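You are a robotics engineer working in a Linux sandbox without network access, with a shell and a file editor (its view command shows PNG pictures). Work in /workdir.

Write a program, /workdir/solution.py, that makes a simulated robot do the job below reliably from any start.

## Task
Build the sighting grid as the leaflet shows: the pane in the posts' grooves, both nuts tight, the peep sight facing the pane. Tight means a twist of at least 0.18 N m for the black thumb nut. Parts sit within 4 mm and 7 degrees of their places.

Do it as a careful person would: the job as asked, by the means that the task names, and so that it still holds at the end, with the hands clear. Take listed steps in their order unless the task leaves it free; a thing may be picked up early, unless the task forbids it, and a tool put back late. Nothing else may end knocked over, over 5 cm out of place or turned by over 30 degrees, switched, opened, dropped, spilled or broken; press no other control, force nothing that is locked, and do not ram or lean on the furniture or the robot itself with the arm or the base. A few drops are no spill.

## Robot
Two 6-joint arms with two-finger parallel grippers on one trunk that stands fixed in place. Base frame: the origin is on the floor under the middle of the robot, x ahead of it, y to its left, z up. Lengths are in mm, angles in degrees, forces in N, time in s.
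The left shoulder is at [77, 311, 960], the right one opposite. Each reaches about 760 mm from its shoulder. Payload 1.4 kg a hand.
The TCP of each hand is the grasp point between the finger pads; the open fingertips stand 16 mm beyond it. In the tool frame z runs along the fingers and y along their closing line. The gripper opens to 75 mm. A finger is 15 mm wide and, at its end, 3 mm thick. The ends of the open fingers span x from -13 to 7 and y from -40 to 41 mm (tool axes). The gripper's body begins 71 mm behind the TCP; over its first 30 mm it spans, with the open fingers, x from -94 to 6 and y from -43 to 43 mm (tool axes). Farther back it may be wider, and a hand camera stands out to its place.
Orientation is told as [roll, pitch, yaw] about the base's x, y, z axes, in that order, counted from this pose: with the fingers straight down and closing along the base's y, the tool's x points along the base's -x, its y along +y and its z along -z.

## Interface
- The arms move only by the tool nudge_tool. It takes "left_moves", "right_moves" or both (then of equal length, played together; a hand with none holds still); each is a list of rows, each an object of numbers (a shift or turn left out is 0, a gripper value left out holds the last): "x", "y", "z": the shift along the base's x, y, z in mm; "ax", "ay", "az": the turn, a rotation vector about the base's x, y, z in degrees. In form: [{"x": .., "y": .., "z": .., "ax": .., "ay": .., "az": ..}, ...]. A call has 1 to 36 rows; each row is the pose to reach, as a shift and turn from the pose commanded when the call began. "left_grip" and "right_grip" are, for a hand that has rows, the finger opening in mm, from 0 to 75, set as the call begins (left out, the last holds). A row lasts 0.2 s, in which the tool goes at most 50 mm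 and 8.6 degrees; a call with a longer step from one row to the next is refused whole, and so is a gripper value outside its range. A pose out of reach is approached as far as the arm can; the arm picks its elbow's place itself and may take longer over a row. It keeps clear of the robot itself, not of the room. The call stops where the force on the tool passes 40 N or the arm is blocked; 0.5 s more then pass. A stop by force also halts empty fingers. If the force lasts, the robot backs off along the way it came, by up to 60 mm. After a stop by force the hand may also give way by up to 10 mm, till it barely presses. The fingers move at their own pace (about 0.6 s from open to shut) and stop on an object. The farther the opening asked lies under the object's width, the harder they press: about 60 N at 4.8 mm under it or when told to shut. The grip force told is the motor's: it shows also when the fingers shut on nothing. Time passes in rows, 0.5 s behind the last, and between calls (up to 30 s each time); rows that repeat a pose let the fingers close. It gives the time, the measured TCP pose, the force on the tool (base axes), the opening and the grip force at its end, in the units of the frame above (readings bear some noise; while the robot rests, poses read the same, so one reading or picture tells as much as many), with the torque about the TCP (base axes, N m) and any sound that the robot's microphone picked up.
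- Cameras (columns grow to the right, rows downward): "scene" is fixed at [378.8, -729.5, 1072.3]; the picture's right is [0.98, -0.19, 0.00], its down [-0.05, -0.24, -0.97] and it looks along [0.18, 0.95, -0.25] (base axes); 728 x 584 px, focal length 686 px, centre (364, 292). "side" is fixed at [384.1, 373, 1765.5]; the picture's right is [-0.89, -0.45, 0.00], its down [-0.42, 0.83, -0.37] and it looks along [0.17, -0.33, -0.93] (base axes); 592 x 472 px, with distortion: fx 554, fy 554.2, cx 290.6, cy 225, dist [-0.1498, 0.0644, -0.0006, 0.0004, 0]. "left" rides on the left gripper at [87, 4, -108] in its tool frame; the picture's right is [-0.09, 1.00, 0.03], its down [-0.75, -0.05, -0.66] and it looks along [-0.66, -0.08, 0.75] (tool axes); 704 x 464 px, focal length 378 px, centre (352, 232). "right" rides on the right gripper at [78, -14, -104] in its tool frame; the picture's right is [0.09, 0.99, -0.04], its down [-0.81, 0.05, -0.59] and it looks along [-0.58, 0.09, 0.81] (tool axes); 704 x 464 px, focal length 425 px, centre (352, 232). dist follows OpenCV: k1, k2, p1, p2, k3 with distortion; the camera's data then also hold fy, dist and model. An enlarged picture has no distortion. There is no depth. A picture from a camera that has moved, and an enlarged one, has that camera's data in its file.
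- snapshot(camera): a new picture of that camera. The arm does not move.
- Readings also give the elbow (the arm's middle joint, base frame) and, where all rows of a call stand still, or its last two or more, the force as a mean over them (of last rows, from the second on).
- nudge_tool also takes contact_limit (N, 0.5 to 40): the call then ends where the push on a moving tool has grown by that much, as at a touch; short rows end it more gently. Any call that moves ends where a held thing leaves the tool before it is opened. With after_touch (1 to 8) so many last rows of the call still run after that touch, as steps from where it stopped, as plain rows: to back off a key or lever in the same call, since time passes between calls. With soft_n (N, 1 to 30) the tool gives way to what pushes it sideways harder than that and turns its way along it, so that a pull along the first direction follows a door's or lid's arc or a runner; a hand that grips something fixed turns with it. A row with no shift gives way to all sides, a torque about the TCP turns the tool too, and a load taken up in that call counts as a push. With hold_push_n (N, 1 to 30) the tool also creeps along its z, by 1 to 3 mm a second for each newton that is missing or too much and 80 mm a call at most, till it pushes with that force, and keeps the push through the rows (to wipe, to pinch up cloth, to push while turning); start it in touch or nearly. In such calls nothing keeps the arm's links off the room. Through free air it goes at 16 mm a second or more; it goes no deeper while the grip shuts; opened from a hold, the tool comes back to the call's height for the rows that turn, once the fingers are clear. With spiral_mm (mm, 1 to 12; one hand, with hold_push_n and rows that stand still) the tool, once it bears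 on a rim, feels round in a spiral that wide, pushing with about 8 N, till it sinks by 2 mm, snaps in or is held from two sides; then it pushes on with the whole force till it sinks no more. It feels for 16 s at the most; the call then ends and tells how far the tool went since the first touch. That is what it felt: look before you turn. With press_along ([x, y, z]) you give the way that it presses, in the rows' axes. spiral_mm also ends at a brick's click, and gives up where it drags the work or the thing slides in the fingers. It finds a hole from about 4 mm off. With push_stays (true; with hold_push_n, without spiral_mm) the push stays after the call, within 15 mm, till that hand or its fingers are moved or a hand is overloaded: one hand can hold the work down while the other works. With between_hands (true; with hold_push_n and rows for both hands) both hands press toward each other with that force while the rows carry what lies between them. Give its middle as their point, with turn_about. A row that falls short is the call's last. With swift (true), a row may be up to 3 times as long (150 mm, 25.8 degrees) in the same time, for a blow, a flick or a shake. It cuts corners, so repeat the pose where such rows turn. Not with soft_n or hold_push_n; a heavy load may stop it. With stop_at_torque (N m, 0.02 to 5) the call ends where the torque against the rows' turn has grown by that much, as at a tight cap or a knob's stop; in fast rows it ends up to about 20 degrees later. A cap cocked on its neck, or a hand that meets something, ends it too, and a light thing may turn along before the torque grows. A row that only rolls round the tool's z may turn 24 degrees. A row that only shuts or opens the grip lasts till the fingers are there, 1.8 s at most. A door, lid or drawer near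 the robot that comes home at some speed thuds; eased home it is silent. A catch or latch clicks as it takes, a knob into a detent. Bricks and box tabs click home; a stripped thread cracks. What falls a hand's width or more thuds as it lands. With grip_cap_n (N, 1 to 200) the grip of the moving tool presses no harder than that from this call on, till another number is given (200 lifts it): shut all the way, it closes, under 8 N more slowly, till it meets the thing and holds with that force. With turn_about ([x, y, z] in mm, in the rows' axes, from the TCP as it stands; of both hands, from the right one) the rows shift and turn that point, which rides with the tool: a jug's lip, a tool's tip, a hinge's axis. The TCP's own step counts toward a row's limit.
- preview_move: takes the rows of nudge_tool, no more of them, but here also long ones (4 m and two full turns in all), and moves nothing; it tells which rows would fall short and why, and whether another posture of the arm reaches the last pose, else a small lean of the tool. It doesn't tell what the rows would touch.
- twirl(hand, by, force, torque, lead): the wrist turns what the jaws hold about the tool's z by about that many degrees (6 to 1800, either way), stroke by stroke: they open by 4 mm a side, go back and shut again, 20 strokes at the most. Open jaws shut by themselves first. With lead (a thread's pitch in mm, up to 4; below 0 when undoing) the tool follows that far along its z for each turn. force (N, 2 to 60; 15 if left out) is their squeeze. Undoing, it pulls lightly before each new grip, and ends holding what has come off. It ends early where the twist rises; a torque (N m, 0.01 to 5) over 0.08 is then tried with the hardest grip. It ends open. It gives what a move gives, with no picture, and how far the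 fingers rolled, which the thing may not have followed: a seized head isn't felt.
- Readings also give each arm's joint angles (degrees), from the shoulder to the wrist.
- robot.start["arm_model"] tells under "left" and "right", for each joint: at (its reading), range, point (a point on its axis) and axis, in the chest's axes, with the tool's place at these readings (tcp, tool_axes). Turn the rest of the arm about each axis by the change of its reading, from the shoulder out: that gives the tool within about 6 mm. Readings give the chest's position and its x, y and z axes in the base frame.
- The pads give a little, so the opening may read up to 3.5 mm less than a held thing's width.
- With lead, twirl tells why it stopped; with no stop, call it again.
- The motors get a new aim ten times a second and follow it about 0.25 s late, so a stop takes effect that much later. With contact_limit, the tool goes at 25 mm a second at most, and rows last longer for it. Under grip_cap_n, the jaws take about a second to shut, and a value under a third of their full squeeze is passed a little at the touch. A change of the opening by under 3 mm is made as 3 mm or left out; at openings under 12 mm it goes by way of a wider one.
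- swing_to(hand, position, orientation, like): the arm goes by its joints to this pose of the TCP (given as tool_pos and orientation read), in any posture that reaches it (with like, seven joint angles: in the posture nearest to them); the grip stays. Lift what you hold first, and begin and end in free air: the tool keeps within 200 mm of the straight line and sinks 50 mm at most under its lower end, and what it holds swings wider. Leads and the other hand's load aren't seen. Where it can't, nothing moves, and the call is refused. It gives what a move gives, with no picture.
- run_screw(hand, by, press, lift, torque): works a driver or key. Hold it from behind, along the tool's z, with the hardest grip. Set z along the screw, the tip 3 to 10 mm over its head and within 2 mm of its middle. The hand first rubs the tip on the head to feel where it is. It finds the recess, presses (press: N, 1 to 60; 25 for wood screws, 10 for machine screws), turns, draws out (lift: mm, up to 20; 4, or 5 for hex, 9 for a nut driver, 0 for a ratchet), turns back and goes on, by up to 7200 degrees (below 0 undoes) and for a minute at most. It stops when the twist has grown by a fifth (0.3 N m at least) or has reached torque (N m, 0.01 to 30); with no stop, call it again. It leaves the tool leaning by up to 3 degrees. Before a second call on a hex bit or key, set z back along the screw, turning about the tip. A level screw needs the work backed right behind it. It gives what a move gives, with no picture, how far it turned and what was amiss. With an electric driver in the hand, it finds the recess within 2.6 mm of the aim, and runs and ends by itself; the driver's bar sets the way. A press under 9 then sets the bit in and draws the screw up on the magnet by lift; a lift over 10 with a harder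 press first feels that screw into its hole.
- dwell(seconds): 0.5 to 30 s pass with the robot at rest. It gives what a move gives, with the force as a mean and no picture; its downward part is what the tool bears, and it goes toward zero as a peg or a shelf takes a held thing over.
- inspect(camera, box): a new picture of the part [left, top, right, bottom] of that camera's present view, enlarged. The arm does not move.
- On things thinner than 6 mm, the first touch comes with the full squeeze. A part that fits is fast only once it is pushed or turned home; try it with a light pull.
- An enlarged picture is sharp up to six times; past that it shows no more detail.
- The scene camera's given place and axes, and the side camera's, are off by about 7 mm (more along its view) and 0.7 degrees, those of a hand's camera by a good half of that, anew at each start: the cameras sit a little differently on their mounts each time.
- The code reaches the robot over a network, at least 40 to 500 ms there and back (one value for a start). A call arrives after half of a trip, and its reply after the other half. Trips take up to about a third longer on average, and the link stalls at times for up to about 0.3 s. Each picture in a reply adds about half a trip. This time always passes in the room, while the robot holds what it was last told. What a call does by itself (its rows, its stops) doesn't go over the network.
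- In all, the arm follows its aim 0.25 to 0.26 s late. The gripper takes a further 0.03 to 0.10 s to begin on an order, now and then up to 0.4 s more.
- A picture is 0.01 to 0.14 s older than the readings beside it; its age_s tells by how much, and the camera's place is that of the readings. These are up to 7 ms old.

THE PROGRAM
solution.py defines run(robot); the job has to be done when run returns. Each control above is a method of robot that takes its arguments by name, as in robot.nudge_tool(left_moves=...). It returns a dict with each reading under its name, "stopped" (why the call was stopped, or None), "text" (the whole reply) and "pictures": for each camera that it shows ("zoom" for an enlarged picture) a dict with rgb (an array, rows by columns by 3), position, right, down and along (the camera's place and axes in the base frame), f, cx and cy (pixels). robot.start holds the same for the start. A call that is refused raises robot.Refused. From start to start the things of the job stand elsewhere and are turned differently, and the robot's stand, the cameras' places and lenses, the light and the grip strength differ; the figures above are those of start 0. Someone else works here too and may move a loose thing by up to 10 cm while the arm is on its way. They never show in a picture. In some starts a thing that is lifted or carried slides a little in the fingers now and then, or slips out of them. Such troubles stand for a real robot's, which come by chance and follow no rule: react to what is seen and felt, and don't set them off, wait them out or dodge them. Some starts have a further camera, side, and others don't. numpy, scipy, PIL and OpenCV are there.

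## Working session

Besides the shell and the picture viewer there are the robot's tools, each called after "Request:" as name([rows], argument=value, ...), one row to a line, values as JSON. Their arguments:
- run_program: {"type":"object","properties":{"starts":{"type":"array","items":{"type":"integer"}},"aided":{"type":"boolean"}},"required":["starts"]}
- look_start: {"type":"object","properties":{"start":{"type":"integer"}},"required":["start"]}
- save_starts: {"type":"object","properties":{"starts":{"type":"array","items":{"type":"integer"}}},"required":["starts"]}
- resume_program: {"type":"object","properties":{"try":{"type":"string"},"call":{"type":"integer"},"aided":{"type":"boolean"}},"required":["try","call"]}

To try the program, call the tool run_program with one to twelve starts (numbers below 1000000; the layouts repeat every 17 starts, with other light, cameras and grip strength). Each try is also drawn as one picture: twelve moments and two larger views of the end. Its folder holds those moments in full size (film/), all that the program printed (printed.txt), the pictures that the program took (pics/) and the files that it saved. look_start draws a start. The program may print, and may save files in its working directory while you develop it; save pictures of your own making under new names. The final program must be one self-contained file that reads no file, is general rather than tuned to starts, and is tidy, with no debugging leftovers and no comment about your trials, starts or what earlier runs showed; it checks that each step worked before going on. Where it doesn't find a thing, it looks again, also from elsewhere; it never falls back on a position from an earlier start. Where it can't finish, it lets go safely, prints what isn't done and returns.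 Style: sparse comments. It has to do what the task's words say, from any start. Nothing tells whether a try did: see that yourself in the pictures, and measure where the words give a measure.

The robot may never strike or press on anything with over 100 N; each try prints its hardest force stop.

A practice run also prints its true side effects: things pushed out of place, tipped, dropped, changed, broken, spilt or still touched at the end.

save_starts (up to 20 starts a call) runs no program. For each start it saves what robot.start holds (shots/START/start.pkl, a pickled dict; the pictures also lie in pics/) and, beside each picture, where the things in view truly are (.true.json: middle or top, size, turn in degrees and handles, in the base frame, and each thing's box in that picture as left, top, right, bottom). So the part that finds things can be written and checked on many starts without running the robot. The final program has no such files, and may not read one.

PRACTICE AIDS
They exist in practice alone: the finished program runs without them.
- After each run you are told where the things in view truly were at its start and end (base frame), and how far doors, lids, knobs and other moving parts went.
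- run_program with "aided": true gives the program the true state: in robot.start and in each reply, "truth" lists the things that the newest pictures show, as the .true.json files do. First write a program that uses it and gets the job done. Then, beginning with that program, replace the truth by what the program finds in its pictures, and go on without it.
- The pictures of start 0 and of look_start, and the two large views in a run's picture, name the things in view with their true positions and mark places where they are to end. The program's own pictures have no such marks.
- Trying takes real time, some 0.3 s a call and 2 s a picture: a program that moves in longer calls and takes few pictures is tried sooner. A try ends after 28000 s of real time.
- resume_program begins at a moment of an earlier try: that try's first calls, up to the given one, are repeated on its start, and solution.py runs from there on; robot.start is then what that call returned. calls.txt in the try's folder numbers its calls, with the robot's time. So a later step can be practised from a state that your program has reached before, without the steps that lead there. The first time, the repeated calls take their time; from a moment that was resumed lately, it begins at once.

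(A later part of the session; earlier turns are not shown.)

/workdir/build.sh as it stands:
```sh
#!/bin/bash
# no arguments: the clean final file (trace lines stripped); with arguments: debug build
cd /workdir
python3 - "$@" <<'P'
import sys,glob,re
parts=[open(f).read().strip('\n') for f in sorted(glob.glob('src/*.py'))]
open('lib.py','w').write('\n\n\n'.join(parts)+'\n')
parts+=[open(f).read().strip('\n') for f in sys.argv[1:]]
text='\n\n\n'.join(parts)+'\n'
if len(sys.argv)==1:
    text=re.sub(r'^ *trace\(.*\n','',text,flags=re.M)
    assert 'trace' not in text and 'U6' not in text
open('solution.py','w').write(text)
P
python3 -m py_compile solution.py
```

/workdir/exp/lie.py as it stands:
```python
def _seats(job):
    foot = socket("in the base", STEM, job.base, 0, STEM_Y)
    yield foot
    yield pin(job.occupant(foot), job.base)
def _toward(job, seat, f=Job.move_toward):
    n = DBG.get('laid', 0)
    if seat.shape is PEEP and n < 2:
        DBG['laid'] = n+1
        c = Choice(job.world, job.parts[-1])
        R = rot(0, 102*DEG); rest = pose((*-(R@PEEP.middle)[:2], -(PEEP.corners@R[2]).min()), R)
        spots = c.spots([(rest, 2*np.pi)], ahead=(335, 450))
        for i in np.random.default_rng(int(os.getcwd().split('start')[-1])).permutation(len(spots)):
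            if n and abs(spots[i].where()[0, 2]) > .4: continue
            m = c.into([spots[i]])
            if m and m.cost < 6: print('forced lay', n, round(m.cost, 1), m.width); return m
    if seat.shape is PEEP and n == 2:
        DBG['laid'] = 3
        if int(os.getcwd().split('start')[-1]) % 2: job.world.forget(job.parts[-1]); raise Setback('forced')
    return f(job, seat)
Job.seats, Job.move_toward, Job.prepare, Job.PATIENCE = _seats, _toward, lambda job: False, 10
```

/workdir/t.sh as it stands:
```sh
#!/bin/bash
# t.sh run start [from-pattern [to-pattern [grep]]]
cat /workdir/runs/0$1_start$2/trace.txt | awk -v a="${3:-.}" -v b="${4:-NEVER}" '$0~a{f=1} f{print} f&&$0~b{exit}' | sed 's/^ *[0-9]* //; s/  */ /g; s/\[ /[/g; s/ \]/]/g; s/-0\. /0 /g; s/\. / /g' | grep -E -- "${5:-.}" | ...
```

Request:
run_program(starts=[1,2,5,8,11,14], aided=true)

```text
start 1: the program ran to its end; ended at 255 s after 156 calls; force stops 0; side effects: none; picture: runs/053_start1/film.png
truly, at the start (base frame, mm): grid frame base middle [432.0, 0.0, 746.0], turned -97.0 degrees; grooved post middle [365.0, 156.0, 818.0], turned 165.0 degrees; grooved post middle [427.0, 152.0, 818.0], turned 9.0 degrees; grid pane middle [448.0, -192.0, 793.0], turned -16.0 degrees; top rail middle [263.0, -72.0, 743.0], turned -90.0 degrees; sight stem middle [257.0, 134.0, 762.0], turned 79.0 degrees; peep sight middle [230.0, 59.0, 757.0], turned -57.0 degrees; black thumb nut middle [342.0, -300.0, 743.0], turned 54.0 degrees; black thumb nut middle [228.0, -233.0, 743.0], turned -17.0 degrees; post holder middle [427.0, 152.0, 746.0], turned -93.0 degrees; pane holder middle [448.0, -190.0, 747.0], turned -106.0 degrees; wooden palm middle [454.0, 304.0, 783.0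], turned -126.0 degrees; thick thumb middle [280.0, 362.0, 763.0], turned -73.0 degrees; brass column middle [451.0, -377.0, 812.0], turned -85.0 degrees; prism arm middle [257.0, -380.0, 750.0], turned -130.0 degrees; column holder middle [451.0, -377.0, 749.0], turned -85.0 degrees
truly, at the end (base frame, mm): grid frame base middle [432.0, 0.0, 746.0], turned -97.0 degrees; grooved post middle [365.0, 156.0, 818.0], turned 165.0 degrees; grooved post middle [427.0, 152.0, 818.0], turned 9.0 degrees; grid pane middle [448.0, -192.0, 793.0], turned -16.0 degrees; top rail middle [263.0, -72.0, 743.0], turned -90.0 degrees; sight stem middle [380.0, 7.0, 768.0], turned 172.0 degrees; peep sight middle [381.0, 7.0, 805.0], turned -98.0 degrees; black thumb nut middle [342.0, -300.0, 743.0], turned 54.0 degrees; black thumb nut middle [228.0, -233.0, 743.0], turned -17.0 degrees; thick thumb middle [280.0, 362.0, 763.0], turned -73.0 degrees; prism arm middle [257.0, -380.0, 750.0], turned -130.0 degrees; brass column middle [451.0, -377.0, 812.0], turned -85.0 degrees; wrist stand middle [328.0, 510.0, 766.0], turned -78.0 degrees; column holder middle [451.0, -377.0, 749.0], turned -85.0 degrees; lucida board middle [406.0, -591.0, 763.0], turned -96.0 degrees; wooden palm middle [454.0, 304.0, 783.0], turned -126.0 degrees
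The sighting grid is built and both nuts are tight. rss 329

start 2: the program ran to its end; ended at 287 s after 154 calls; force stops 0; side effects: none; picture: runs/053_start2/film.png
truly, at the start (base frame, mm): grid frame base middle [411.0, 34.0, 753.0], turned -90.0 degrees; grooved post middle [462.0, -119.0, 825.0], turned -168.0 degrees; grooved post middle [405.0, -144.0, 825.0], turned -66.0 degrees; grid pane middle [473.0, 188.0, 800.0], turned 169.0 degrees; top rail middle [239.0, 134.0, 750.0], turned -82.0 degrees; sight stem middle [457.0, 285.0, 769.0], turned 122.0 degrees; peep sight middle [227.0, 264.0, 764.0], turned -80.0 degrees; black thumb nut middle [242.0, -100.0, 750.0], turned 42.0 degrees; black thumb nut middle [229.0, -42.0, 750.0], turned -146.0 degrees; pane holder middle [473.0, 186.0, 754.0], turned 79.0 degrees; post holder middle [405.0, -144.0, 753.0], turned 114.0 degrees; thick thumb middle [375.0, 384.0, 770.0], turned -134.0 degrees; wooden palm middle [420.0, 417.0, 790.0], turned -69.0 degrees; brass column middle [423.0, -297.0, 819.0], turned -39.0 degrees; column holder middle [423.0, -297.0, 756.0], turned -39.0 degrees; prism arm middle [261.0, -343.0, 757.0], turned -78.0 degrees
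truly, at the end (base frame, mm): grid frame base middle [411.0, 34.0, 753.0], turned -90.0 degrees; grooved post middle [462.0, -119.0, 825.0], turned -168.0 degrees; grooved post middle [405.0, -144.0, 825.0], turned -66.0 degrees; grid pane middle [473.0, 188.0, 800.0], turned 169.0 degrees; top rail middle [239.0, 134.0, 750.0], turned -82.0 degrees; sight stem middle [359.0, 34.0, 775.0], turned 0.0 degrees; peep sight middle [358.0, 34.0, 812.0], turned -90.0 degrees; black thumb nut middle [242.0, -100.0, 750.0], turned 42.0 degrees; black thumb nut middle [229.0, -42.0, 750.0], turned -146.0 degrees; thick thumb middle [375.0, 384.0, 770.0], turned -134.0 degrees; wooden palm middle [420.0, 417.0, 790.0], turned -69.0 degrees; prism arm middle [261.0, -343.0, 757.0], turned -78.0 degrees; lucida board middle [341.0, -533.0, 770.0], turned -68.0 degrees; brass column middle [423.0, -297.0, 819.0], turned -39.0 degrees; wrist stand middle [386.0, 599.0, 773.0], turned -97.0 degrees; column holder middle [423.0, -297.0, 756.0], turned -39.0 degrees
The sighting grid is built and both nuts are tight. rss 348

start 5: the program ran to its end; ended at 373 s after 258 calls; force stops 0; side effects: none; picture: runs/053_start5/film.png
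truly, at the start (base frame, mm): grid frame base middle [484.0, -19.0, 756.0], turned 84.0 degrees; grooved post middle [432.0, 143.0, 827.0], turned -167.0 degrees; grooved post middle [494.0, 144.0, 827.0], turned -167.0 degrees; grid pane middle [561.0, -221.0, 803.0], turned -34.0 degrees; top rail middle [362.0, -21.0, 752.0], turned -97.0 degrees; sight stem middle [289.0, 165.0, 771.0], turned 36.0 degrees; peep sight middle [503.0, 199.0, 767.0], turned 19.0 degrees; black thumb nut middle [353.0, -212.0, 753.0], turned 76.0 degrees; black thumb nut middle [390.0, -290.0, 753.0], turned -73.0 degrees; brass column middle [523.0, -349.0, 822.0], turned -137.0 degrees; pane holder middle [562.0, -220.0, 757.0], turned -124.0 degrees; column holder middle [523.0, -349.0, 759.0], turned -137.0 degrees; prism arm middle [317.0, -436.0, 759.0], turned -43.0 degrees; thick thumb middle [404.0, 292.0, 773.0], turned -134.0 degrees; long finger joint middle [470.0, 676.0, 780.0], turned -110.0 degrees; wooden palm middle [524.0, 296.0, 792.0], turned -134.0 degrees
truly, at the end (base frame, mm): grid frame base middle [484.0, -19.0, 756.0], turned 84.0 degrees; grooved post middle [432.0, 143.0, 827.0], turned -167.0 degrees; grooved post middle [494.0, 144.0, 827.0], turned -167.0 degrees; grid pane middle [561.0, -221.0, 803.0], turned -34.0 degrees; top rail middle [362.0, -21.0, 752.0], turned -97.0 degrees; sight stem middle [535.0, -25.0, 777.0], turned -96.0 degrees; peep sight middle [536.0, -25.0, 815.0], turned 83.0 degrees; black thumb nut middle [353.0, -212.0, 753.0], turned 76.0 degrees; black thumb nut middle [390.0, -290.0, 753.0], turned -73.0 degrees; prism arm middle [317.0, -436.0, 759.0], turned -43.0 degrees; thick thumb middle [404.0, 292.0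, 773.0], turned -134.0 degrees; brass column middle [523.0, -349.0, 822.0], turned -137.0 degrees; lucida board middle [452.0, -594.0, 773.0], turned -56.0 degrees; column holder middle [523.0, -349.0, 759.0], turned -137.0 degrees; wooden palm middle [524.0, 296.0, 792.0], turned -134.0 degrees; long finger joint middle [470.0, 676.0, 780.0], turned -110.0 degrees
Setback: the peep sight isn't seen in the fingers.
The sighting grid is built and both nuts are tight. rss 349

start 8: the program ran to its end; ended at 388 s after 219 calls; force stops 0; side effects: none; picture: runs/053_start8/film.png
truly, at the start (base frame, mm): grid frame base middle [435.0, 157.0, 752.0], turned -69.0 degrees; grooved post middle [307.0, 272.0, 824.0], turned 39.0 degrees; grooved post middle [356.0, 310.0, 824.0], turned 140.0 degrees; grid pane middle [512.0, -34.0, 799.0], turned 14.0 degrees; top rail middle [342.0, -89.0, 749.0], turned -88.0 degrees; sight stem middle [556.0, 451.0, 768.0], turned 173.0 degrees; peep sight middle [582.0, 232.0, 763.0], turned 8.0 degrees; black thumb nut middle [408.0, -76.0, 749.0], turned 164.0 degrees; black thumb nut middle [323.0, 41.0, 749.0], turned 74.0 degrees; post holder middle [356.0, 310.0, 752.0], turned -52.0 degrees; pane holder middle [511.0, -32.0, 753.0], turned -76.0 degrees; brass column middle [519.0, -178.0, 818.0], turned -28.0 degrees; column holder middle [519.0, -178.0, 755.0], turned -28.0 degrees; prism arm middle [395.0, -283.0, 756.0], turned -68.0 degrees; thick thumb middle [305.0, 540.0, 769.0], turned -103.0 degrees; wooden palm middle [525.0, 541.0, 789.0], turned -87.0 degrees
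truly, at the end (base frame, mm): grid frame base middle [435.0, 157.0, 752.0], turned -69.0 degrees; grooved post middle [307.0, 272.0, 824.0], turned 39.0 degrees; grooved post middle [356.0, 310.0, 824.0], turned 140.0 degrees; grid pane middle [512.0, -34.0, 799.0], turned 14.0 degrees; top rail middle [342.0, -89.0, 749.0], turned -88.0 degrees; sight stem middle [386.0, 139.0, 774.0], turned 113.0 degrees; peep sight middle [386.0, 139.0, 811.0], turned -67.0 degrees; black thumb nut middle [408.0, -76.0, 749.0], turned 164.0 degrees; black thumb nut middle [323.0, 41.0, 749.0], turned 74.0 degrees; thick thumb middle [305.0, 540.0, 769.0], turned -103.0 degrees; post holder middle [356.0, 310.0, 752.0], turned -52.0 degrees; prism arm middle [395.0, -283.0, 756.0], turned -68.0 degrees; wooden palm middle [525.0, 541.0, 789.0], turned -87.0 degrees; wrist stand middle [442.0, 685.0, 772.0], turned -95.0 degrees; brass column middle [519.0, -178.0, 818.0], turned -28.0 degrees; lucida board middle [595.0, -389.0, 769.0], turned -63.0 degrees
The sighting grid is built and both nuts are tight. rss 332

start 11: the program ran to its end; ended at 332 s after 157 calls; force stops 0; side effects: none; picture: runs/053_start11/film.png
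truly, at the start (base frame, mm): grid frame base middle [493.0, -19.0, 754.0], turned -77.0 degrees; grooved post middle [474.0, 144.0, 826.0], turned -86.0 degrees; grooved post middle [533.0, 161.0, 826.0], turned 106.0 degrees; grid pane middle [606.0, -209.0, 801.0], turned -22.0 degrees; top rail middle [337.0, 241.0, 751.0], turned 105.0 degrees; sight stem middle [523.0, 263.0, 770.0], turned -81.0 degrees; peep sight middle [435.0, -187.0, 765.0], turned 134.0 degrees; black thumb nut middle [654.0, 1.0, 751.0], turned -119.0 degrees; black thumb nut middle [494.0, -241.0, 751.0], turned 45.0 degrees; brass column middle [557.0, -300.0, 820.0], turned -110.0 degrees; column holder middle [557.0, -300.0, 757.0], turned -110.0 degrees; thick thumb middle [440.0, 331.0, 771.0], turned -45.0 degrees; wooden palm middle [489.0, 399.0, 791.0], turned -88.0 degrees; prism arm middle [397.0, -429.0, 758.0], turned -106.0 degrees; long finger joint middle [416.0, 643.0, 779.0], turned -79.0 degrees; pane holder middle [607.0, -207.0, 755.0], turned -112.0 degrees
truly, at the end (base frame, mm): grid frame base middle [493.0, -19.0, 754.0], turned -77.0 degrees; grooved post middle [474.0, 144.0, 826.0], turned -86.0 degrees; grooved post middle [533.0, 161.0, 826.0], turned 106.0 degrees; grid pane middle [606.0, -209.0, 801.0], turned -22.0 degrees; top rail middle [337.0, 241.0, 751.0], turned 105.0 degrees; sight stem middle [443.0, -30.0, 776.0], turned -78.0 degrees; peep sight middle [443.0, -30.0, 813.0], turned 102.0 degrees; black thumb nut middle [654.0, 1.0, 751.0], turned -119.0 degrees; black thumb nut middle [494.0, -241.0, 751.0], turned 45.0 degrees; prism arm middle [397.0, -429.0, 758.0], turned -106.0 degrees; thick thumb middle [440.0, 331.0,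 771.0], turned -45.0 degrees; wooden palm middle [489.0, 399.0, 791.0], turned -88.0 degrees; brass column middle [557.0, -300.0, 820.0], turned -110.0 degrees; lucida board middle [539.0, -540.0, 771.0], turned -78.0 degrees; wrist stand middle [527.0, 556.0, 774.0], turned -139.0 degrees; peg board middle [437.0, 677.0, 753.0], turned -79.0 degrees
The sighting grid is built and both nuts are tight. rss 341

start 14: the program ran to its end; ended at 248 s after 157 calls; force stops 0; side effects: none; picture: runs/053_start14/film.png
truly, at the start (base frame, mm): grid frame base middle [455.0, -41.0, 755.0], turned -84.0 degrees; grooved post middle [350.0, 101.0, 827.0], turned 101.0 degrees; grooved post middle [412.0, 104.0, 827.0], turned 82.0 degrees; grid pane middle [446.0, -245.0, 802.0], turned 9.0 degrees; top rail middle [296.0, -78.0, 752.0], turned -81.0 degrees; sight stem middle [461.0, 185.0, 771.0], turned -16.0 degrees; peep sight middle [465.0, 231.0, 766.0], turned 114.0 degrees; black thumb nut middle [282.0, 99.0, 752.0], turned 172.0 degrees; black thumb nut middle [276.0, -204.0, 752.0], turned -13.0 degrees; wrist stand middle [377.0, 534.0, 775.0], turned -125.0 degrees; pane holder middle [445.0, -244.0, 756.0], turned -81.0 degrees; wooden palm middle [437.0, 343.0, 792.0], turned -95.0 degrees; thick thumb middle [355.0, 274.0, 772.0], turned -110.0 degrees; long finger joint middle [408.0, 646.0, 780.0], turned -98.0 degrees; brass column middle [432.0, -375.0, 821.0], turned -115.0 degrees; column holder middle [432.0, -375.0, 758.0], turned -115.0 degrees
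truly, at the end (base frame, mm): grid frame base middle [455.0, -41.0, 755.0], turned -84.0 degrees; grooved post middle [350.0, 101.0, 827.0], turned 101.0 degrees; grooved post middle [412.0, 104.0, 827.0], turned 82.0 degrees; grid pane middle [446.0, -245.0, 802.0], turned 9.0 degrees; top rail middle [296.0, -78.0, 752.0], turned -81.0 degrees; sight stem middle [403.0, -46.0, 777.0], turned 5.0 degrees; peep sight middle [403.0, -47.0, 814.0], turned 94.0 degrees; black thumb nut middle [282.0, 99.0, 752.0], turned 172.0 degrees; black thumb nut middle [276.0, -204.0, 752.0], turned -13.0 degrees; brass column middle [432.0, -375.0, 821.0], turned -115.0 degrees; prism arm middle [312.0, -448.0, 759.0], turned -48.0 degrees; wrist stand middle [377.0, 534.0, 775.0], turned -125.0 degrees; column holder middle [432.0, -375.0, 758.0], turned -115.0 degrees; wooden palm middle [437.0, 343.0, 792.0], turned -95.0 degrees; thick thumb middle [355.0, 274.0, 772.0], turned -110.0 degrees; lucida board middle [426.0, -615.0, 772.0], turned -61.0 degrees
The sighting grid is built and both nuts are tight. rss 344
```

```bash
cd /workdir && sed -i 's/R = rot(0, 102\*DEG)/R = rot(0, (102 if n else 62)*DEG)/; s/m.cost < 6/m.cost < 9/' exp/lie.py && ./build.sh exp/dbg.py exp/lie.py; ./t.sh 53 5 "===== peep" SETBACK "===|in hand|load|SETB|opening|TEXT" | tail -22
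```

```text
===== peep sight on the stem left 4.1 tilt 35 clock 134.5
opening 26.7 22.0
 load 0 0 0.18
 load 0 0.25 0.15
 load 3 0.15 0.13
 load 11 0.15 0.1
 load 20 0.15 -0.08
 load 29 0.15 -0.08
SETBACK the peep sight isn't seen in the fingers
```

Request:
run_program(starts=[1,2,8,11], aided=true)

```text
start 1: the program ran to its end; ended at 348 s after 197 calls; force stops 0; side effects: none; picture: runs/054_start1/film.png
truly, at the start (base frame, mm): grid frame base middle [432.0, 0.0, 746.0], turned -97.0 degrees; grooved post middle [365.0, 156.0, 818.0], turned 165.0 degrees; grooved post middle [427.0, 152.0, 818.0], turned 9.0 degrees; grid pane middle [448.0, -192.0, 793.0], turned -16.0 degrees; top rail middle [263.0, -72.0, 743.0], turned -90.0 degrees; sight stem middle [257.0, 134.0, 762.0], turned 79.0 degrees; peep sight middle [230.0, 59.0, 757.0], turned -57.0 degrees; black thumb nut middle [342.0, -300.0, 743.0], turned 54.0 degrees; black thumb nut middle [228.0, -233.0, 743.0], turned -17.0 degrees; post holder middle [427.0, 152.0, 746.0], turned -93.0 degrees; pane holder middle [448.0, -190.0, 747.0], turned -106.0 degrees; wooden palm middle [454.0, 304.0, 783.0], turned -126.0 degrees; thick thumb middle [280.0, 362.0, 763.0], turned -73.0 degrees; brass column middle [451.0, -377.0, 812.0], turned -85.0 degrees; prism arm middle [257.0, -380.0, 750.0], turned -130.0 degrees; column holder middle [451.0, -377.0, 749.0], turned -85.0 degrees
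truly, at the end (base frame, mm): grid frame base middle [432.0, 0.0, 746.0], turned -97.0 degrees; grooved post middle [365.0, 156.0, 818.0], turned 165.0 degrees; grooved post middle [427.0, 152.0, 818.0], turned 9.0 degrees; grid pane middle [448.0, -192.0, 793.0], turned -16.0 degrees; top rail middle [263.0, -72.0, 743.0], turned -90.0 degrees; sight stem middle [380.0, 7.0, 768.0], turned 172.0 degrees; peep sight middle [380.0, 7.0, 805.0], turned -99.0 degrees; black thumb nut middle [342.0, -300.0, 743.0], turned 54.0 degrees; black thumb nut middle [228.0, -233.0, 743.0], turned -17.0 degrees; thick thumb middle [280.0, 362.0, 763.0], turned -73.0 degrees; prism arm middle [257.0, -380.0, 750.0], turned -130.0 degrees; brass column middle [451.0, -377.0, 812.0], turned -85.0 degrees; wrist stand middle [328.0, 510.0, 766.0], turned -78.0 degrees; column holder middle [451.0, -377.0, 749.0], turned -85.0 degrees; lucida board middle [406.0, -591.0, 763.0], turned -96.0 degrees; wooden palm middle [454.0, 304.0, 783.0], turned -126.0 degrees
forced lay 0 3.7 28.0
Setback: the left arm was stopped in row 16 (left hand): the held thing left the tool; the commanded pose is now the measured one.
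The sighting grid is built and both nuts are tight. rss 348

start 2: the program ran to its end; ended at 1143 s after 516 calls; force stops 0; side effects: none; picture: runs/054_start2/film.png
truly, at the start (base frame, mm): grid frame base middle [411.0, 34.0, 753.0], turned -90.0 degrees; grooved post middle [462.0, -119.0, 825.0], turned -168.0 degrees; grooved post middle [405.0, -144.0, 825.0], turned -66.0 degrees; grid pane middle [473.0, 188.0, 800.0], turned 169.0 degrees; top rail middle [239.0, 134.0, 750.0], turned -82.0 degrees; sight stem middle [457.0, 285.0, 769.0], turned 122.0 degrees; peep sight middle [227.0, 264.0, 764.0], turned -80.0 degrees; black thumb nut middle [242.0, -100.0, 750.0], turned 42.0 degrees; black thumb nut middle [229.0, -42.0, 750.0], turned -146.0 degrees; pane holder middle [473.0, 186.0, 754.0], turned 79.0 degrees; post holder middle [405.0, -144.0, 753.0], turned 114.0 degrees; thick thumb middle [375.0, 384.0, 770.0], turned -134.0 degrees; wooden palm middle [420.0, 417.0, 790.0], turned -69.0 degrees; brass column middle [423.0, -297.0, 819.0], turned -39.0 degrees; column holder middle [423.0, -297.0, 756.0], turned -39.0 degrees; prism arm middle [261.0, -343.0, 757.0], turned -78.0 degrees
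truly, at the end (base frame, mm): grid frame base middle [411.0, 34.0, 753.0], turned -90.0 degrees; grooved post middle [462.0, -119.0, 825.0], turned -168.0 degrees; grooved post middle [405.0, -144.0, 825.0], turned -66.0 degrees; grid pane middle [473.0, 188.0, 800.0], turned 169.0 degrees; top rail middle [239.0, 134.0, 750.0], turned -82.0 degrees; sight stem middle [359.0, 34.0, 775.0], turned 0.0 degrees; peep sight middle [359.0, 35.0, 812.0], turned 90.0 degrees; black thumb nut middle [242.0, -100.0, 750.0], turned 42.0 degrees; black thumb nut middle [229.0, -42.0, 750.0], turned -146.0 degrees; thick thumb middle [375.0, 384.0, 770.0], turned -134.0 degrees; wooden palm middle [420.0, 417.0, 790.0], turned -69.0 degrees; prism arm middle [261.0, -343.0, 757.0], turned -78.0 degrees; lucida board middle [341.0, -533.0, 770.0], turned -68.0 degrees; brass column middle [423.0, -297.0, 819.0], turned -39.0 degrees; wrist stand middle [386.0, 599.0, 773.0], turned -97.0 degrees; column holder middle [423.0, -297.0, 756.0], turned -39.0 degrees
forced lay 0 2.9 28.0
Setback: the peep sight isn't seen on the table.
forced lay 1 4.9 18.0
Setback: the peep sight is not where it was.
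Setback: the peep sight is not where it was.
Setback: the peep sight is not where it was.
Setback: the peep sight isn't seen on the table.
Setback: the peep sight isn't seen on the table.
The sighting grid is built and both nuts are tight. rss 346

start 8: the program ran to its end; ended at 520 s after 240 calls; force stops 0; side effects: none; picture: runs/054_start8/film.png
truly, at the start (base frame, mm): grid frame base middle [435.0, 157.0, 752.0], turned -69.0 degrees; grooved post middle [307.0, 272.0, 824.0], turned 39.0 degrees; grooved post middle [356.0, 310.0, 824.0], turned 140.0 degrees; grid pane middle [512.0, -34.0, 799.0], turned 14.0 degrees; top rail middle [342.0, -89.0, 749.0], turned -88.0 degrees; sight stem middle [556.0, 451.0, 768.0], turned 173.0 degrees; peep sight middle [582.0, 232.0, 763.0], turned 8.0 degrees; black thumb nut middle [408.0, -76.0, 749.0], turned 164.0 degrees; black thumb nut middle [323.0, 41.0, 749.0], turned 74.0 degrees; post holder middle [356.0, 310.0, 752.0], turned -52.0 degrees; pane holder middle [511.0, -32.0, 753.0], turned -76.0 degrees; brass column middle [519.0, -178.0, 818.0], turned -28.0 degrees; column holder middle [519.0, -178.0, 755.0], turned -28.0 degrees; prism arm middle [395.0, -283.0, 756.0], turned -68.0 degrees; thick thumb middle [305.0, 540.0, 769.0], turned -103.0 degrees; wooden palm middle [525.0, 541.0, 789.0], turned -87.0 degrees
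truly, at the end (base frame, mm): grid frame base middle [435.0, 157.0, 752.0], turned -69.0 degrees; grooved post middle [307.0, 272.0, 824.0], turned 39.0 degrees; grooved post middle [356.0, 310.0, 824.0], turned 140.0 degrees; grid pane middle [512.0, -34.0, 799.0], turned 14.0 degrees; top rail middle [342.0, -89.0, 749.0], turned -88.0 degrees; sight stem middle [386.0, 139.0, 774.0], turned 111.0 degrees; peep sight middle [386.0, 139.0, 811.0], turned 111.0 degrees; black thumb nut middle [408.0, -76.0, 749.0], turned 164.0 degrees; black thumb nut middle [323.0, 41.0, 749.0], turned 74.0 degrees; thick thumb middle [305.0, 540.0, 769.0], turned -103.0 degrees; post holder middle [356.0, 310.0, 752.0], turned -52.0 degrees; prism arm middle [395.0, -283.0, 756.0], turned -68.0 degrees; wooden palm middle [525.0, 541.0, 789.0], turned -88.0 degrees; wrist stand middle [442.0, 685.0, 772.0], turned -95.0 degrees; brass column middle [519.0, -178.0, 818.0], turned -28.0 degrees; lucida board middle [595.0, -389.0, 769.0], turned -63.0 degrees
forced lay 0 1.9 28.0
Setback: the peep sight isn't seen on the table.
forced lay 1 3.8 18.0
The sighting grid is built and both nuts are tight. rss 344

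start 11: the program ran to its end; ended at 945 s after 368 calls; force stops 0; side effects: none; picture: runs/054_start11/film.png
truly, at the start (base frame, mm): grid frame base middle [493.0, -19.0, 754.0], turned -77.0 degrees; grooved post middle [474.0, 144.0, 826.0], turned -86.0 degrees; grooved post middle [533.0, 161.0, 826.0], turned 106.0 degrees; grid pane middle [606.0, -209.0, 801.0], turned -22.0 degrees; top rail middle [337.0, 241.0, 751.0], turned 105.0 degrees; sight stem middle [523.0, 263.0, 770.0], turned -81.0 degrees; peep sight middle [435.0, -187.0, 765.0], turned 134.0 degrees; black thumb nut middle [654.0, 1.0, 751.0], turned -119.0 degrees; black thumb nut middle [494.0, -241.0, 751.0], turned 45.0 degrees; brass column middle [557.0, -300.0, 820.0], turned -110.0 degrees; column holder middle [557.0, -300.0, 757.0], turned -110.0 degrees; thick thumb middle [440.0, 331.0, 771.0], turned -45.0 degrees; wooden palm middle [489.0, 399.0, 791.0], turned -88.0 degrees; prism arm middle [397.0, -429.0, 758.0], turned -106.0 degrees; long finger joint middle [416.0, 643.0, 779.0], turned -79.0 degrees; pane holder middle [607.0, -207.0, 755.0], turned -112.0 degrees
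truly, at the end (base frame, mm): grid frame base middle [493.0, -19.0, 754.0], turned -78.0 degrees; grooved post middle [474.0, 144.0, 826.0], turned -86.0 degrees; grooved post middle [533.0, 161.0, 826.0], turned 106.0 degrees; grid pane middle [606.0, -209.0, 801.0], turned -22.0 degrees; top rail middle [337.0, 241.0, 751.0], turned 105.0 degrees; sight stem middle [442.0, -30.0, 776.0], turned -168.0 degrees; peep sight middle [442.0, -30.0, 813.0], turned 103.0 degrees; black thumb nut middle [654.0, 1.0, 751.0], turned -119.0 degrees; black thumb nut middle [494.0, -241.0, 751.0], turned 45.0 degrees; prism arm middle [397.0, -429.0, 758.0], turned -106.0 degrees; thick thumb middle [440.0, 331.0, 771.0], turned -45.0 degrees; wooden palm middle [489.0, 399.0, 791.0], turned -88.0 degrees; brass column middle [557.0, -300.0, 820.0], turned -110.0 degrees; lucida board middle [539.0, -540.0, 771.0], turned -78.0 degrees; wrist stand middle [527.0, 556.0, 774.0], turned -139.0 degrees; peg board middle [437.0, 677.0, 753.0], turned -79.0 degrees
forced lay 0 1.4 28.0
Setback: the peep sight isn't seen on the table.
forced lay 1 4.5 18.0
Setback: the peep sight is not where it was.
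Setback: forced.
The sighting grid is built and both nuts are tight. rss 346
```

```bash
cd /workdir && ./t.sh 54 2 "===== peep" NEVER "===|in hand|SETB|opening|TEXT|RESULT|SURVEY|found|fit.*sight" | cut -c1-130 | tail -90; grep peep runs/054_start2/truth.txt | awk '{print $1,$(NF-4),$(NF-3),$(NF-2),$(NF-1),$NF}' | tr '\n' ';'
```

```text
 fit 1753 sight sc:11/0.08 si:46/0.29 le:53/0.13 le:59/0.03 le:47/0.11 le:51/0.09 ri:55/0.14 ri:54/0.08 ri:54/0.13 ri:55/0.06 [5.1
 fit 1754 sight sc:16/0.09 si:49/0.13 le:53/0.06 le:56/0.04 le:46/0.05 le:43/0.10 ri:54/0.05 ri:53/0.00 ri:57/0.00 ri:56/0.00 [0 0
 fit 1755 sight si:45/0.15 le:42/0.04 le:53/0.09 le:52/0.01 le:39/0.16 ri:53/0.10 ri:57/0.08 ri:55/0.07 ri:54/0.09 [0 0 0 0 0 0.]
 fit 1756 sight si:46/0.15 le:44/0.17 le:58/0.03 le:54/0.07 le:35/0.16 ri:52/0.02 ri:58/0.01 ri:57/0.07 ri:57/0.08 [0 0 0 0 0 0.]
 fit 1757 sight sc:54/0.10 le:56/0.07 le:45/0.08 le:55/0.23 ri:55/0.02 [0 0 0 0 0 0.]
 fit 1758 sight sc:47/0.12 le:51/0.09 le:45/0.19 le:50/0.10 ri:52/0.03 [0 0 0 0 0 0.]
 fit 1759 sight sc:55/0.14 le:51/0.05 le:47/0.21 le:55/0.28 ri:51/0.01 [-0.5 0.5 0 0 0 6.8]
 fit 1760 sight sc:48/0.29 le:56/0.17 le:46/0.14 le:48/0.26 ri:55/0.04 [17.9 0 0 0 0 11.3]
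 fit 1761 sight sc:55/0.12 le:55/0.04 le:45/0.22 le:54/0.29 ri:53/0.04 [-0.2 3.6 0 0 0 2.8]
 fit 1762 sight sc:55/0.36 le:55/0.16 le:43/0.14 le:54/0.24 ri:54/0.00 [20.4 -4 0 0 0 -8.9]
 fit 1763 sight sc:56/0.16 le:52/0.12 le:47/0.29 le:55/0.32 ri:51/0.03 [4.5 5 0 0 0 0.1]
 fit 1764 sight sc:53/0.12 le:51/0.07 le:47/0.26 le:53/0.32 ri:53/0.08 [9.5 4.1 0 0 0 -15.8]
 fit 1765 sight sc:45/0.16 le:52/0.05 le:44/0.27 le:50/0.22 ri:50/0.04 [4.3 5.8 0 0 0 -3.4]
 fit 1766 sight sc:31/0.05 le:50/0.03 le:39/0.14 le:40/0.08 ri:56/0.01 [0 0 0 0 0 0.]
 fit 1767 sight sc:49/0.12 le:53/0.22 le:41/0.29 le:52/0.26 ri:48/0.02 [5.8 9.5 0 0 0 -15.5]
 fit 1768 sight sc:47/0.28 le:54/0.13 le:42/0.13 le:51/0.08 ri:53/0.02 [6.7 -1.8 0 0 0 20.2]
 fit 1769 sight sc:51/0.19 le:57/0.12 le:13/0.12 le:42/0.12 le:58/0.15 ri:54/0.05 [0 0 0 0 0 0.]
 fit 1770 sight sc:49/0.15 le:56/0.10 le:15/0.06 le:44/0.17 le:54/0.10 ri:60/0.05 [0 0 0 0 0 0.]
 fit 1771 sight sc:39/0.15 le:50/0.09 le:44/0.31 le:42/0.20 ri:47/0.03 [4.2 7.7 0 0 0 11.9]
 fit 1772 sight sc:32/0.17 le:48/0.05 le:35/0.20 le:38/0.31 ri:55/0.04 [3.8 -6.4 0 0 0 1.7]
 fit 1773 sight sc:45/0.03 le:48/0.08 le:39/0.19 le:45/0.08 ri:57/0.02 [0 0 0 0 0 0.]
 fit 1774 sight sc:43/0.08 le:50/0.14 le:44/0.15 le:47/0.08 ri:56/0.01 [0 0 0 0 0 0.]
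 fit 1775 sight sc:51/0.06 le:53/0.08 le:47/0.11 le:50/0.09 ri:53/0.01 [0 0 0 0 0 0.]
 fit 1776 sight sc:43/0.16 le:56/0.21 le:50/0.07 le:51/0.22 ri:55/0.00 [0 0 0 0 0 0.]
 fit 1777 sight sc:50/0.10 le:60/0.09 le:16/0.03 le:50/0.11 le:56/0.09 ri:54/0.03 [0 0 0 0 0 0.]
 fit 1778 sight sc:54/0.10 le:56/0.08 le:44/0.14 le:52/0.16 ri:57/0.00 [0 0 0 0 0 0.]
 fit 1779 sight sc:45/0.06 le:48/0.16 le:40/0.15 le:47/0.12 ri:55/0.01 [0 0 0 0 0 0.]
 fit 1780 sight sc:30/0.03 le:43/0.01 le:42/0.33 le:39/0.01 ri:60/0.00 [0.9 -1.6 0 0 0 1.4]
 fit 1781 sight sc:51/0.09 si:44/0.09 le:58/0.05 le:48/0.03 le:46/0.10 ri:26/0.06 ri:38/0.12 ri:33/0.03 ri:50/0.07 [0 0 0 0 0 0.]
 fit 1782 sight sc:50/0.08 si:44/0.14 le:55/0.06 le:49/0.02 le:48/0.17 ri:57/0.07 ri:47/0.10 [0 0 0 0 0 0.]
 fit 1783 sight sc:55/0.12 si:41/0.12 le:55/0.03 le:51/0.04 le:47/0.21 ri:56/0.04 ri:46/0.05 [0 0 0 0 0 0.]
 fit 1784 sight sc:61/0.10 si:31/0.10 le:55/0.04 le:49/0.04 le:47/0.07 ri:49/0.08 ri:44/0.09 [0 0 0 0 0 0.]
 fit 1785 sight sc:55/0.03 si:43/0.17 le:51/0.05 le:53/0.04 le:57/0.09 ri:48/0.06 ri:43/0.06 [0 0 0 0 0 0.]
 fit 1786 sight sc:57/0.01 si:43/0.15 le:51/0.10 le:25/0.00 le:48/0.07 le:54/0.13 ri:51/0.06 ri:38/0.05 [0 0 0 0 0 0.]
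 fit 1787 sight sc:54/0.02 si:36/0.12 le:50/0.04 le:56/0.00 le:53/0.08 ri:50/0.04 ri:43/0.09 [0 0 0 0 0 0.]
 fit 1788 sight sc:58/0.05 si:44/0.18 le:51/0.06 le:52/0.06 le:57/0.18 ri:51/0.08 ri:42/0.07 [0 0 0 0 0 0.]
 fit 1789 sight sc:54/0.04 si:45/0.13 le:57/0.12 le:54/0.05 le:53/0.16 ri:13/0.31 ri:54/0.15 ri:14/0.23 ri:36/0.08 [0.8 -0.2 0 0 0
 fit 1790 sight sc:53/0.05 si:40/0.06 le:45/0.09 le:51/0.01 le:54/0.09 ri:15/0.07 ri:51/0.06 ri:20/0.10 ri:32/0.19 [0 0 0 0 0 0.]
 fit 1791 sight sc:56/0.01 si:41/0.10 le:57/0.14 le:18/0.00 le:51/0.05 le:53/0.05 ri:54/0.08 ri:30/0.02 [0 0 0 0 0 0.]
 fit 1792 sight sc:52/0.12 si:46/0.35 le:54/0.15 le:48/0.10 le:51/0.08 ri:24/0.13 ri:55/0.11 ri:24/0.08 ri:31/0.13 [-4.8 2.4 0 0 0
 fit 1793 sight sc:50/0.06 si:44/0.14 le:54/0.12 le:51/0.05 le:51/0.12 ri:17/0.11 ri:52/0.05 ri:20/0.05 ri:30/0.10 [0 0 0 0 0 0.]
 fit 1794 sight sc:57/0.05 si:42/0.17 le:59/0.09 le:53/0.14 le:54/0.10 ri:56/0.08 ri:34/0.03 [0 0 0 0 0 0.]
 fit 1795 sight sc:54/0.06 si:39/0.04 le:48/0.11 le:51/0.06 le:53/0.12 ri:16/0.26 ri:50/0.15 ri:19/0.11 ri:33/0.05 [-1.6 2.4 0 0 0
 fit 1796 sight sc:57/0.01 si:47/0.23 le:56/0.07 le:16/0.07 le:50/0.05 le:53/0.13 ri:53/0.06 ri:26/0.02 [0 0 0 0 0 0.]
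 fit 1797 sight sc:55/0.04 si:43/0.17 le:52/0.13 le:55/0.07 le:59/0.12 ri:13/0.20 ri:50/0.06 ri:19/0.08 ri:40/0.09 [0 0 0 0 0 0.]
 fit 1798 sight sc:60/0.06 si:42/0.10 le:55/0.04 le:17/0.33 le:57/0.12 le:53/0.12 ri:50/0.04 ri:40/0.12 [6.2 9.5 0 0 0 -5.8]
 fit 1799 sight sc:54/0.04 si:43/0.14 le:50/0.08 le:56/0.11 le:59/0.12 ri:52/0.06 ri:38/0.05 [0 0 0 0 0 0.]
 fit 1800 sight sc:59/0.08 si:41/0.21 le:52/0.10 le:22/0.27 le:56/0.09 le:54/0.08 ri:51/0.06 ri:36/0.08 [6.6 4.8 0 0 0 -4.7]
 fit 1801 sight sc:60/0.08 si:30/0.05 le:57/0.09 le:56/0.07 le:56/0.12 ri:12/0.37 ri:34/0.15 ri:15/0.16 ri:37/0.14 [-3.8 7.6 0 0 0
 fit 1802 sight sc:58/0.03 si:41/0.19 le:56/0.04 le:54/0.11 le:53/0.07 ri:49/0.09 ri:33/0.09 [0 0 0 0 0 0.]
 fit 1803 sight sc:57/0.06 si:30/0.11 le:52/0.03 le:52/0.03 le:53/0.14 ri:37/0.09 ri:36/0.10 [0 0 0 0 0 0.]
 fit 1804 sight sc:59/0.00 si:32/0.05 le:59/0.01 le:52/0.01 le:54/0.02 ri:51/0.01 ri:38/0.02 [0 0 0 0 0 0.]
 fit 1805 sight sc:42/0.37 si:43/0.71 le:47/0.14 le:49/0.22 le:48/0.32 ri:49/0.46 ri:54/0.48 ri:51/0.52 ri:52/0.42 ri:50/0.32 [0 0
 fit 1806 sight sc:55/0.31 si:48/0.29 le:53/0.05 le:50/0.05 le:49/0.18 ri:52/0.13 ri:57/0.20 ri:51/0.16 ri:49/0.32 ri:47/0.30 [-0.
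SURVEY [] base 2/0 0 0 1 1 1 0 1 1 1 0 1
===== peep sight on the table right 8.8 tilt -45 clock 913.6
 fit 1824 sight ri:75/0.13 [0 0 0 0 0 0.]
 fit 1825 sight ri:77/0.15 sc:123/0.14 si:77/0.46 [-0.6 -0.3 0 0 0 1.1]
 fit 1826 sight ri:93/0.34 [0 0 0 0 0 -0.]
 fit 1827 sight ri:91/0.32 sc:123/0.13 [0.2 0.1 0 0 0 -0.4]
opening 26.6 22.2
 fit 1828 sight ri:60/0.67 sc:123/0.60 [0.3 1.3 -1.8 -6.5 -0.1 0.1]
in hand [-1.67 -0.06 1.52 -0.01 6.62 0.07] 26.6
 fit 1831 sight ri:57/0.57 [0.1 -1.3 -1.5 -1.5 -0.9 -0.2]
 fit 1832 sight ri:65/0.52 sc:147/0.34 si:89/0.38 [-1.9 0.3 0.1 0 0 0.4]
 fit 1833 sight ri:63/0.50 sc:146/0.10 si:87/0.42 [0.5 -1 0 0 0 0.]
RESULT peep sight [-1.9 0.34 0.12 0 0 0.38] [0 -0.]
===== peep sight on the stem right 1.5 tilt 24 clock 986.0
 fit 1836 sight ri:77/0.61 [0 -0.1 -0.1 0 0 0.1]
 fit 1837 sight ri:95/0.45 [0 -0.1 0 0 0 -0.1]
opening 17.6 23.6
 fit 1838 sight ri:74/0.61 sc:74/0.47 [0 0.2 0.1 -0.7 0.8 -0.5]
in hand [-0.96 0.1 0.14 0.42 0.89 0.34] 17.6
 fit 1842 sight ri:77/0.66 sc:144/0.28 le:136/0.39 [-0.2 -0.7 0 -0.8 0.3 0.4]
 fit 1843 sight ri:75/0.73 sc:161/0.47 le:136/0.41 [-0.1 -0.9 -0.3 -0.8 0.2 0.3]
 fit 1845 sight ri:77/0.63 sc:143/0.39 le:134/0.38 [-0.1 -0.4 -0.2 -0.1 0.1 0.1]
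 fit 1846 sight ri:75/0.73 sc:146/0.49 le:138/0.37 [-0.1 -0.4 -0.3 -0.1 0.1 0.]
 fit 1848 sight ri:76/0.65 sc:161/0.39 le:138/0.37 [-0.1 -0.4 -0.2 0 0.1 0.1]
 fit 1849 sight ri:75/0.67 sc:162/0.54 le:141/0.39 [0 -0.5 -0.4 0 0 0.]
 fit 1851 sight ri:75/0.68 sc:160/0.56 le:138/0.37 [-0.1 -0.1 0.1 -0.1 0 0.]
 fit 1853 sight ri:75/0.72 sc:159/0.49 le:139/0.33 [0.1 -0.3 0.3 0.4 0 -0.2]
 fit 1855 sight ri:77/0.68 sc:160/0.31 le:132/0.44 [0 -0.3 -0.3 -0.4 0 0.2]
 fit 1856 sight ri:75/0.73 sc:162/0.54 le:136/0.42 [0.1 -0.5 -0.5 -0.5 0 0.1]
 fit 1858 sight ri:77/0.67 sc:161/0.42 le:135/0.36 [-0.1 -0.4 0 -0.1 0 0.1]
 fit 1859 sight ri:75/0.70 sc:162/0.49 le:136/0.37 [-0.1 -0.5 -0.2 -0.1 0 -0.1]
 fit 1861 sight ri:75/0.67 sc:160/0.44 le:129/0.35 [0 -0.1 -0.1 0 -0.1 0.]
 fit 1862 sight ri:75/0.69 sc:161/0.47 le:133/0.35 [0 -0.1 -0.1 0 -0.1 -0.]
 fit 1864 sight ri:76/0.61 sc:188/0.62 si:20/0.07 le:250/0.59 [0.1 -0.8 0.1 0.3 0.2 -0.5]
RESULT peep sight [0.08 -0.77 0.06 0.32 0.24 -0.54] [0.03 -0.02]
SURVEY [] base 3/0 0 0 1 1 1 0 1 0 0 1 1
2 [227.0, 264.0, 764.0] -80.0 0;125 [227.0, 264.0, 776.0] -80.0 0;126 [319.0, 228.0, 775.0] -59.0 59;128 [312.0, 223.0, 751.0] -60.0 90;1242 [310.0, 223.0, 765.0] -62.0 90;1243 [321.0, 213.0, 768.0] 150.0 97;1245 [320.0, 213.0, 750.0] 150.0 105;1540 [319.0, 214.0, 762.0] 150.0 105;1541 [289.0, 2.0, 766.0] 0.0 97;1546 [288.0, 2.0, 751.0] 0.0 90;1827 [286.0, 0.0, 764.0] 0.0 90;1828 [336.0, -348.0, 780.0] 30.0 2;1831 [337.0, -347.0, 764.0] 30.0 0;1837 [335.0, -346.0, 778.0] 30.0 1;1838 [358.0, 33.0, 838.0] 91.0 1;1843 [359.0, 34.0, 827.0] 90.0 1;1846 [360.0, 36.0, 826.0] 90.0 1;1849 [360.0, 36.0, 823.0] 90.0 1;1851 [362.0, 36.0, 826.0] 90.0 3;1853 [361.0, 35.0, 825.0] 90.0 1;1859 [359.0, 35.0, 815.0] 90.0 1;1862 [359.0, 35.0, 812.0] 90.0 0;
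```

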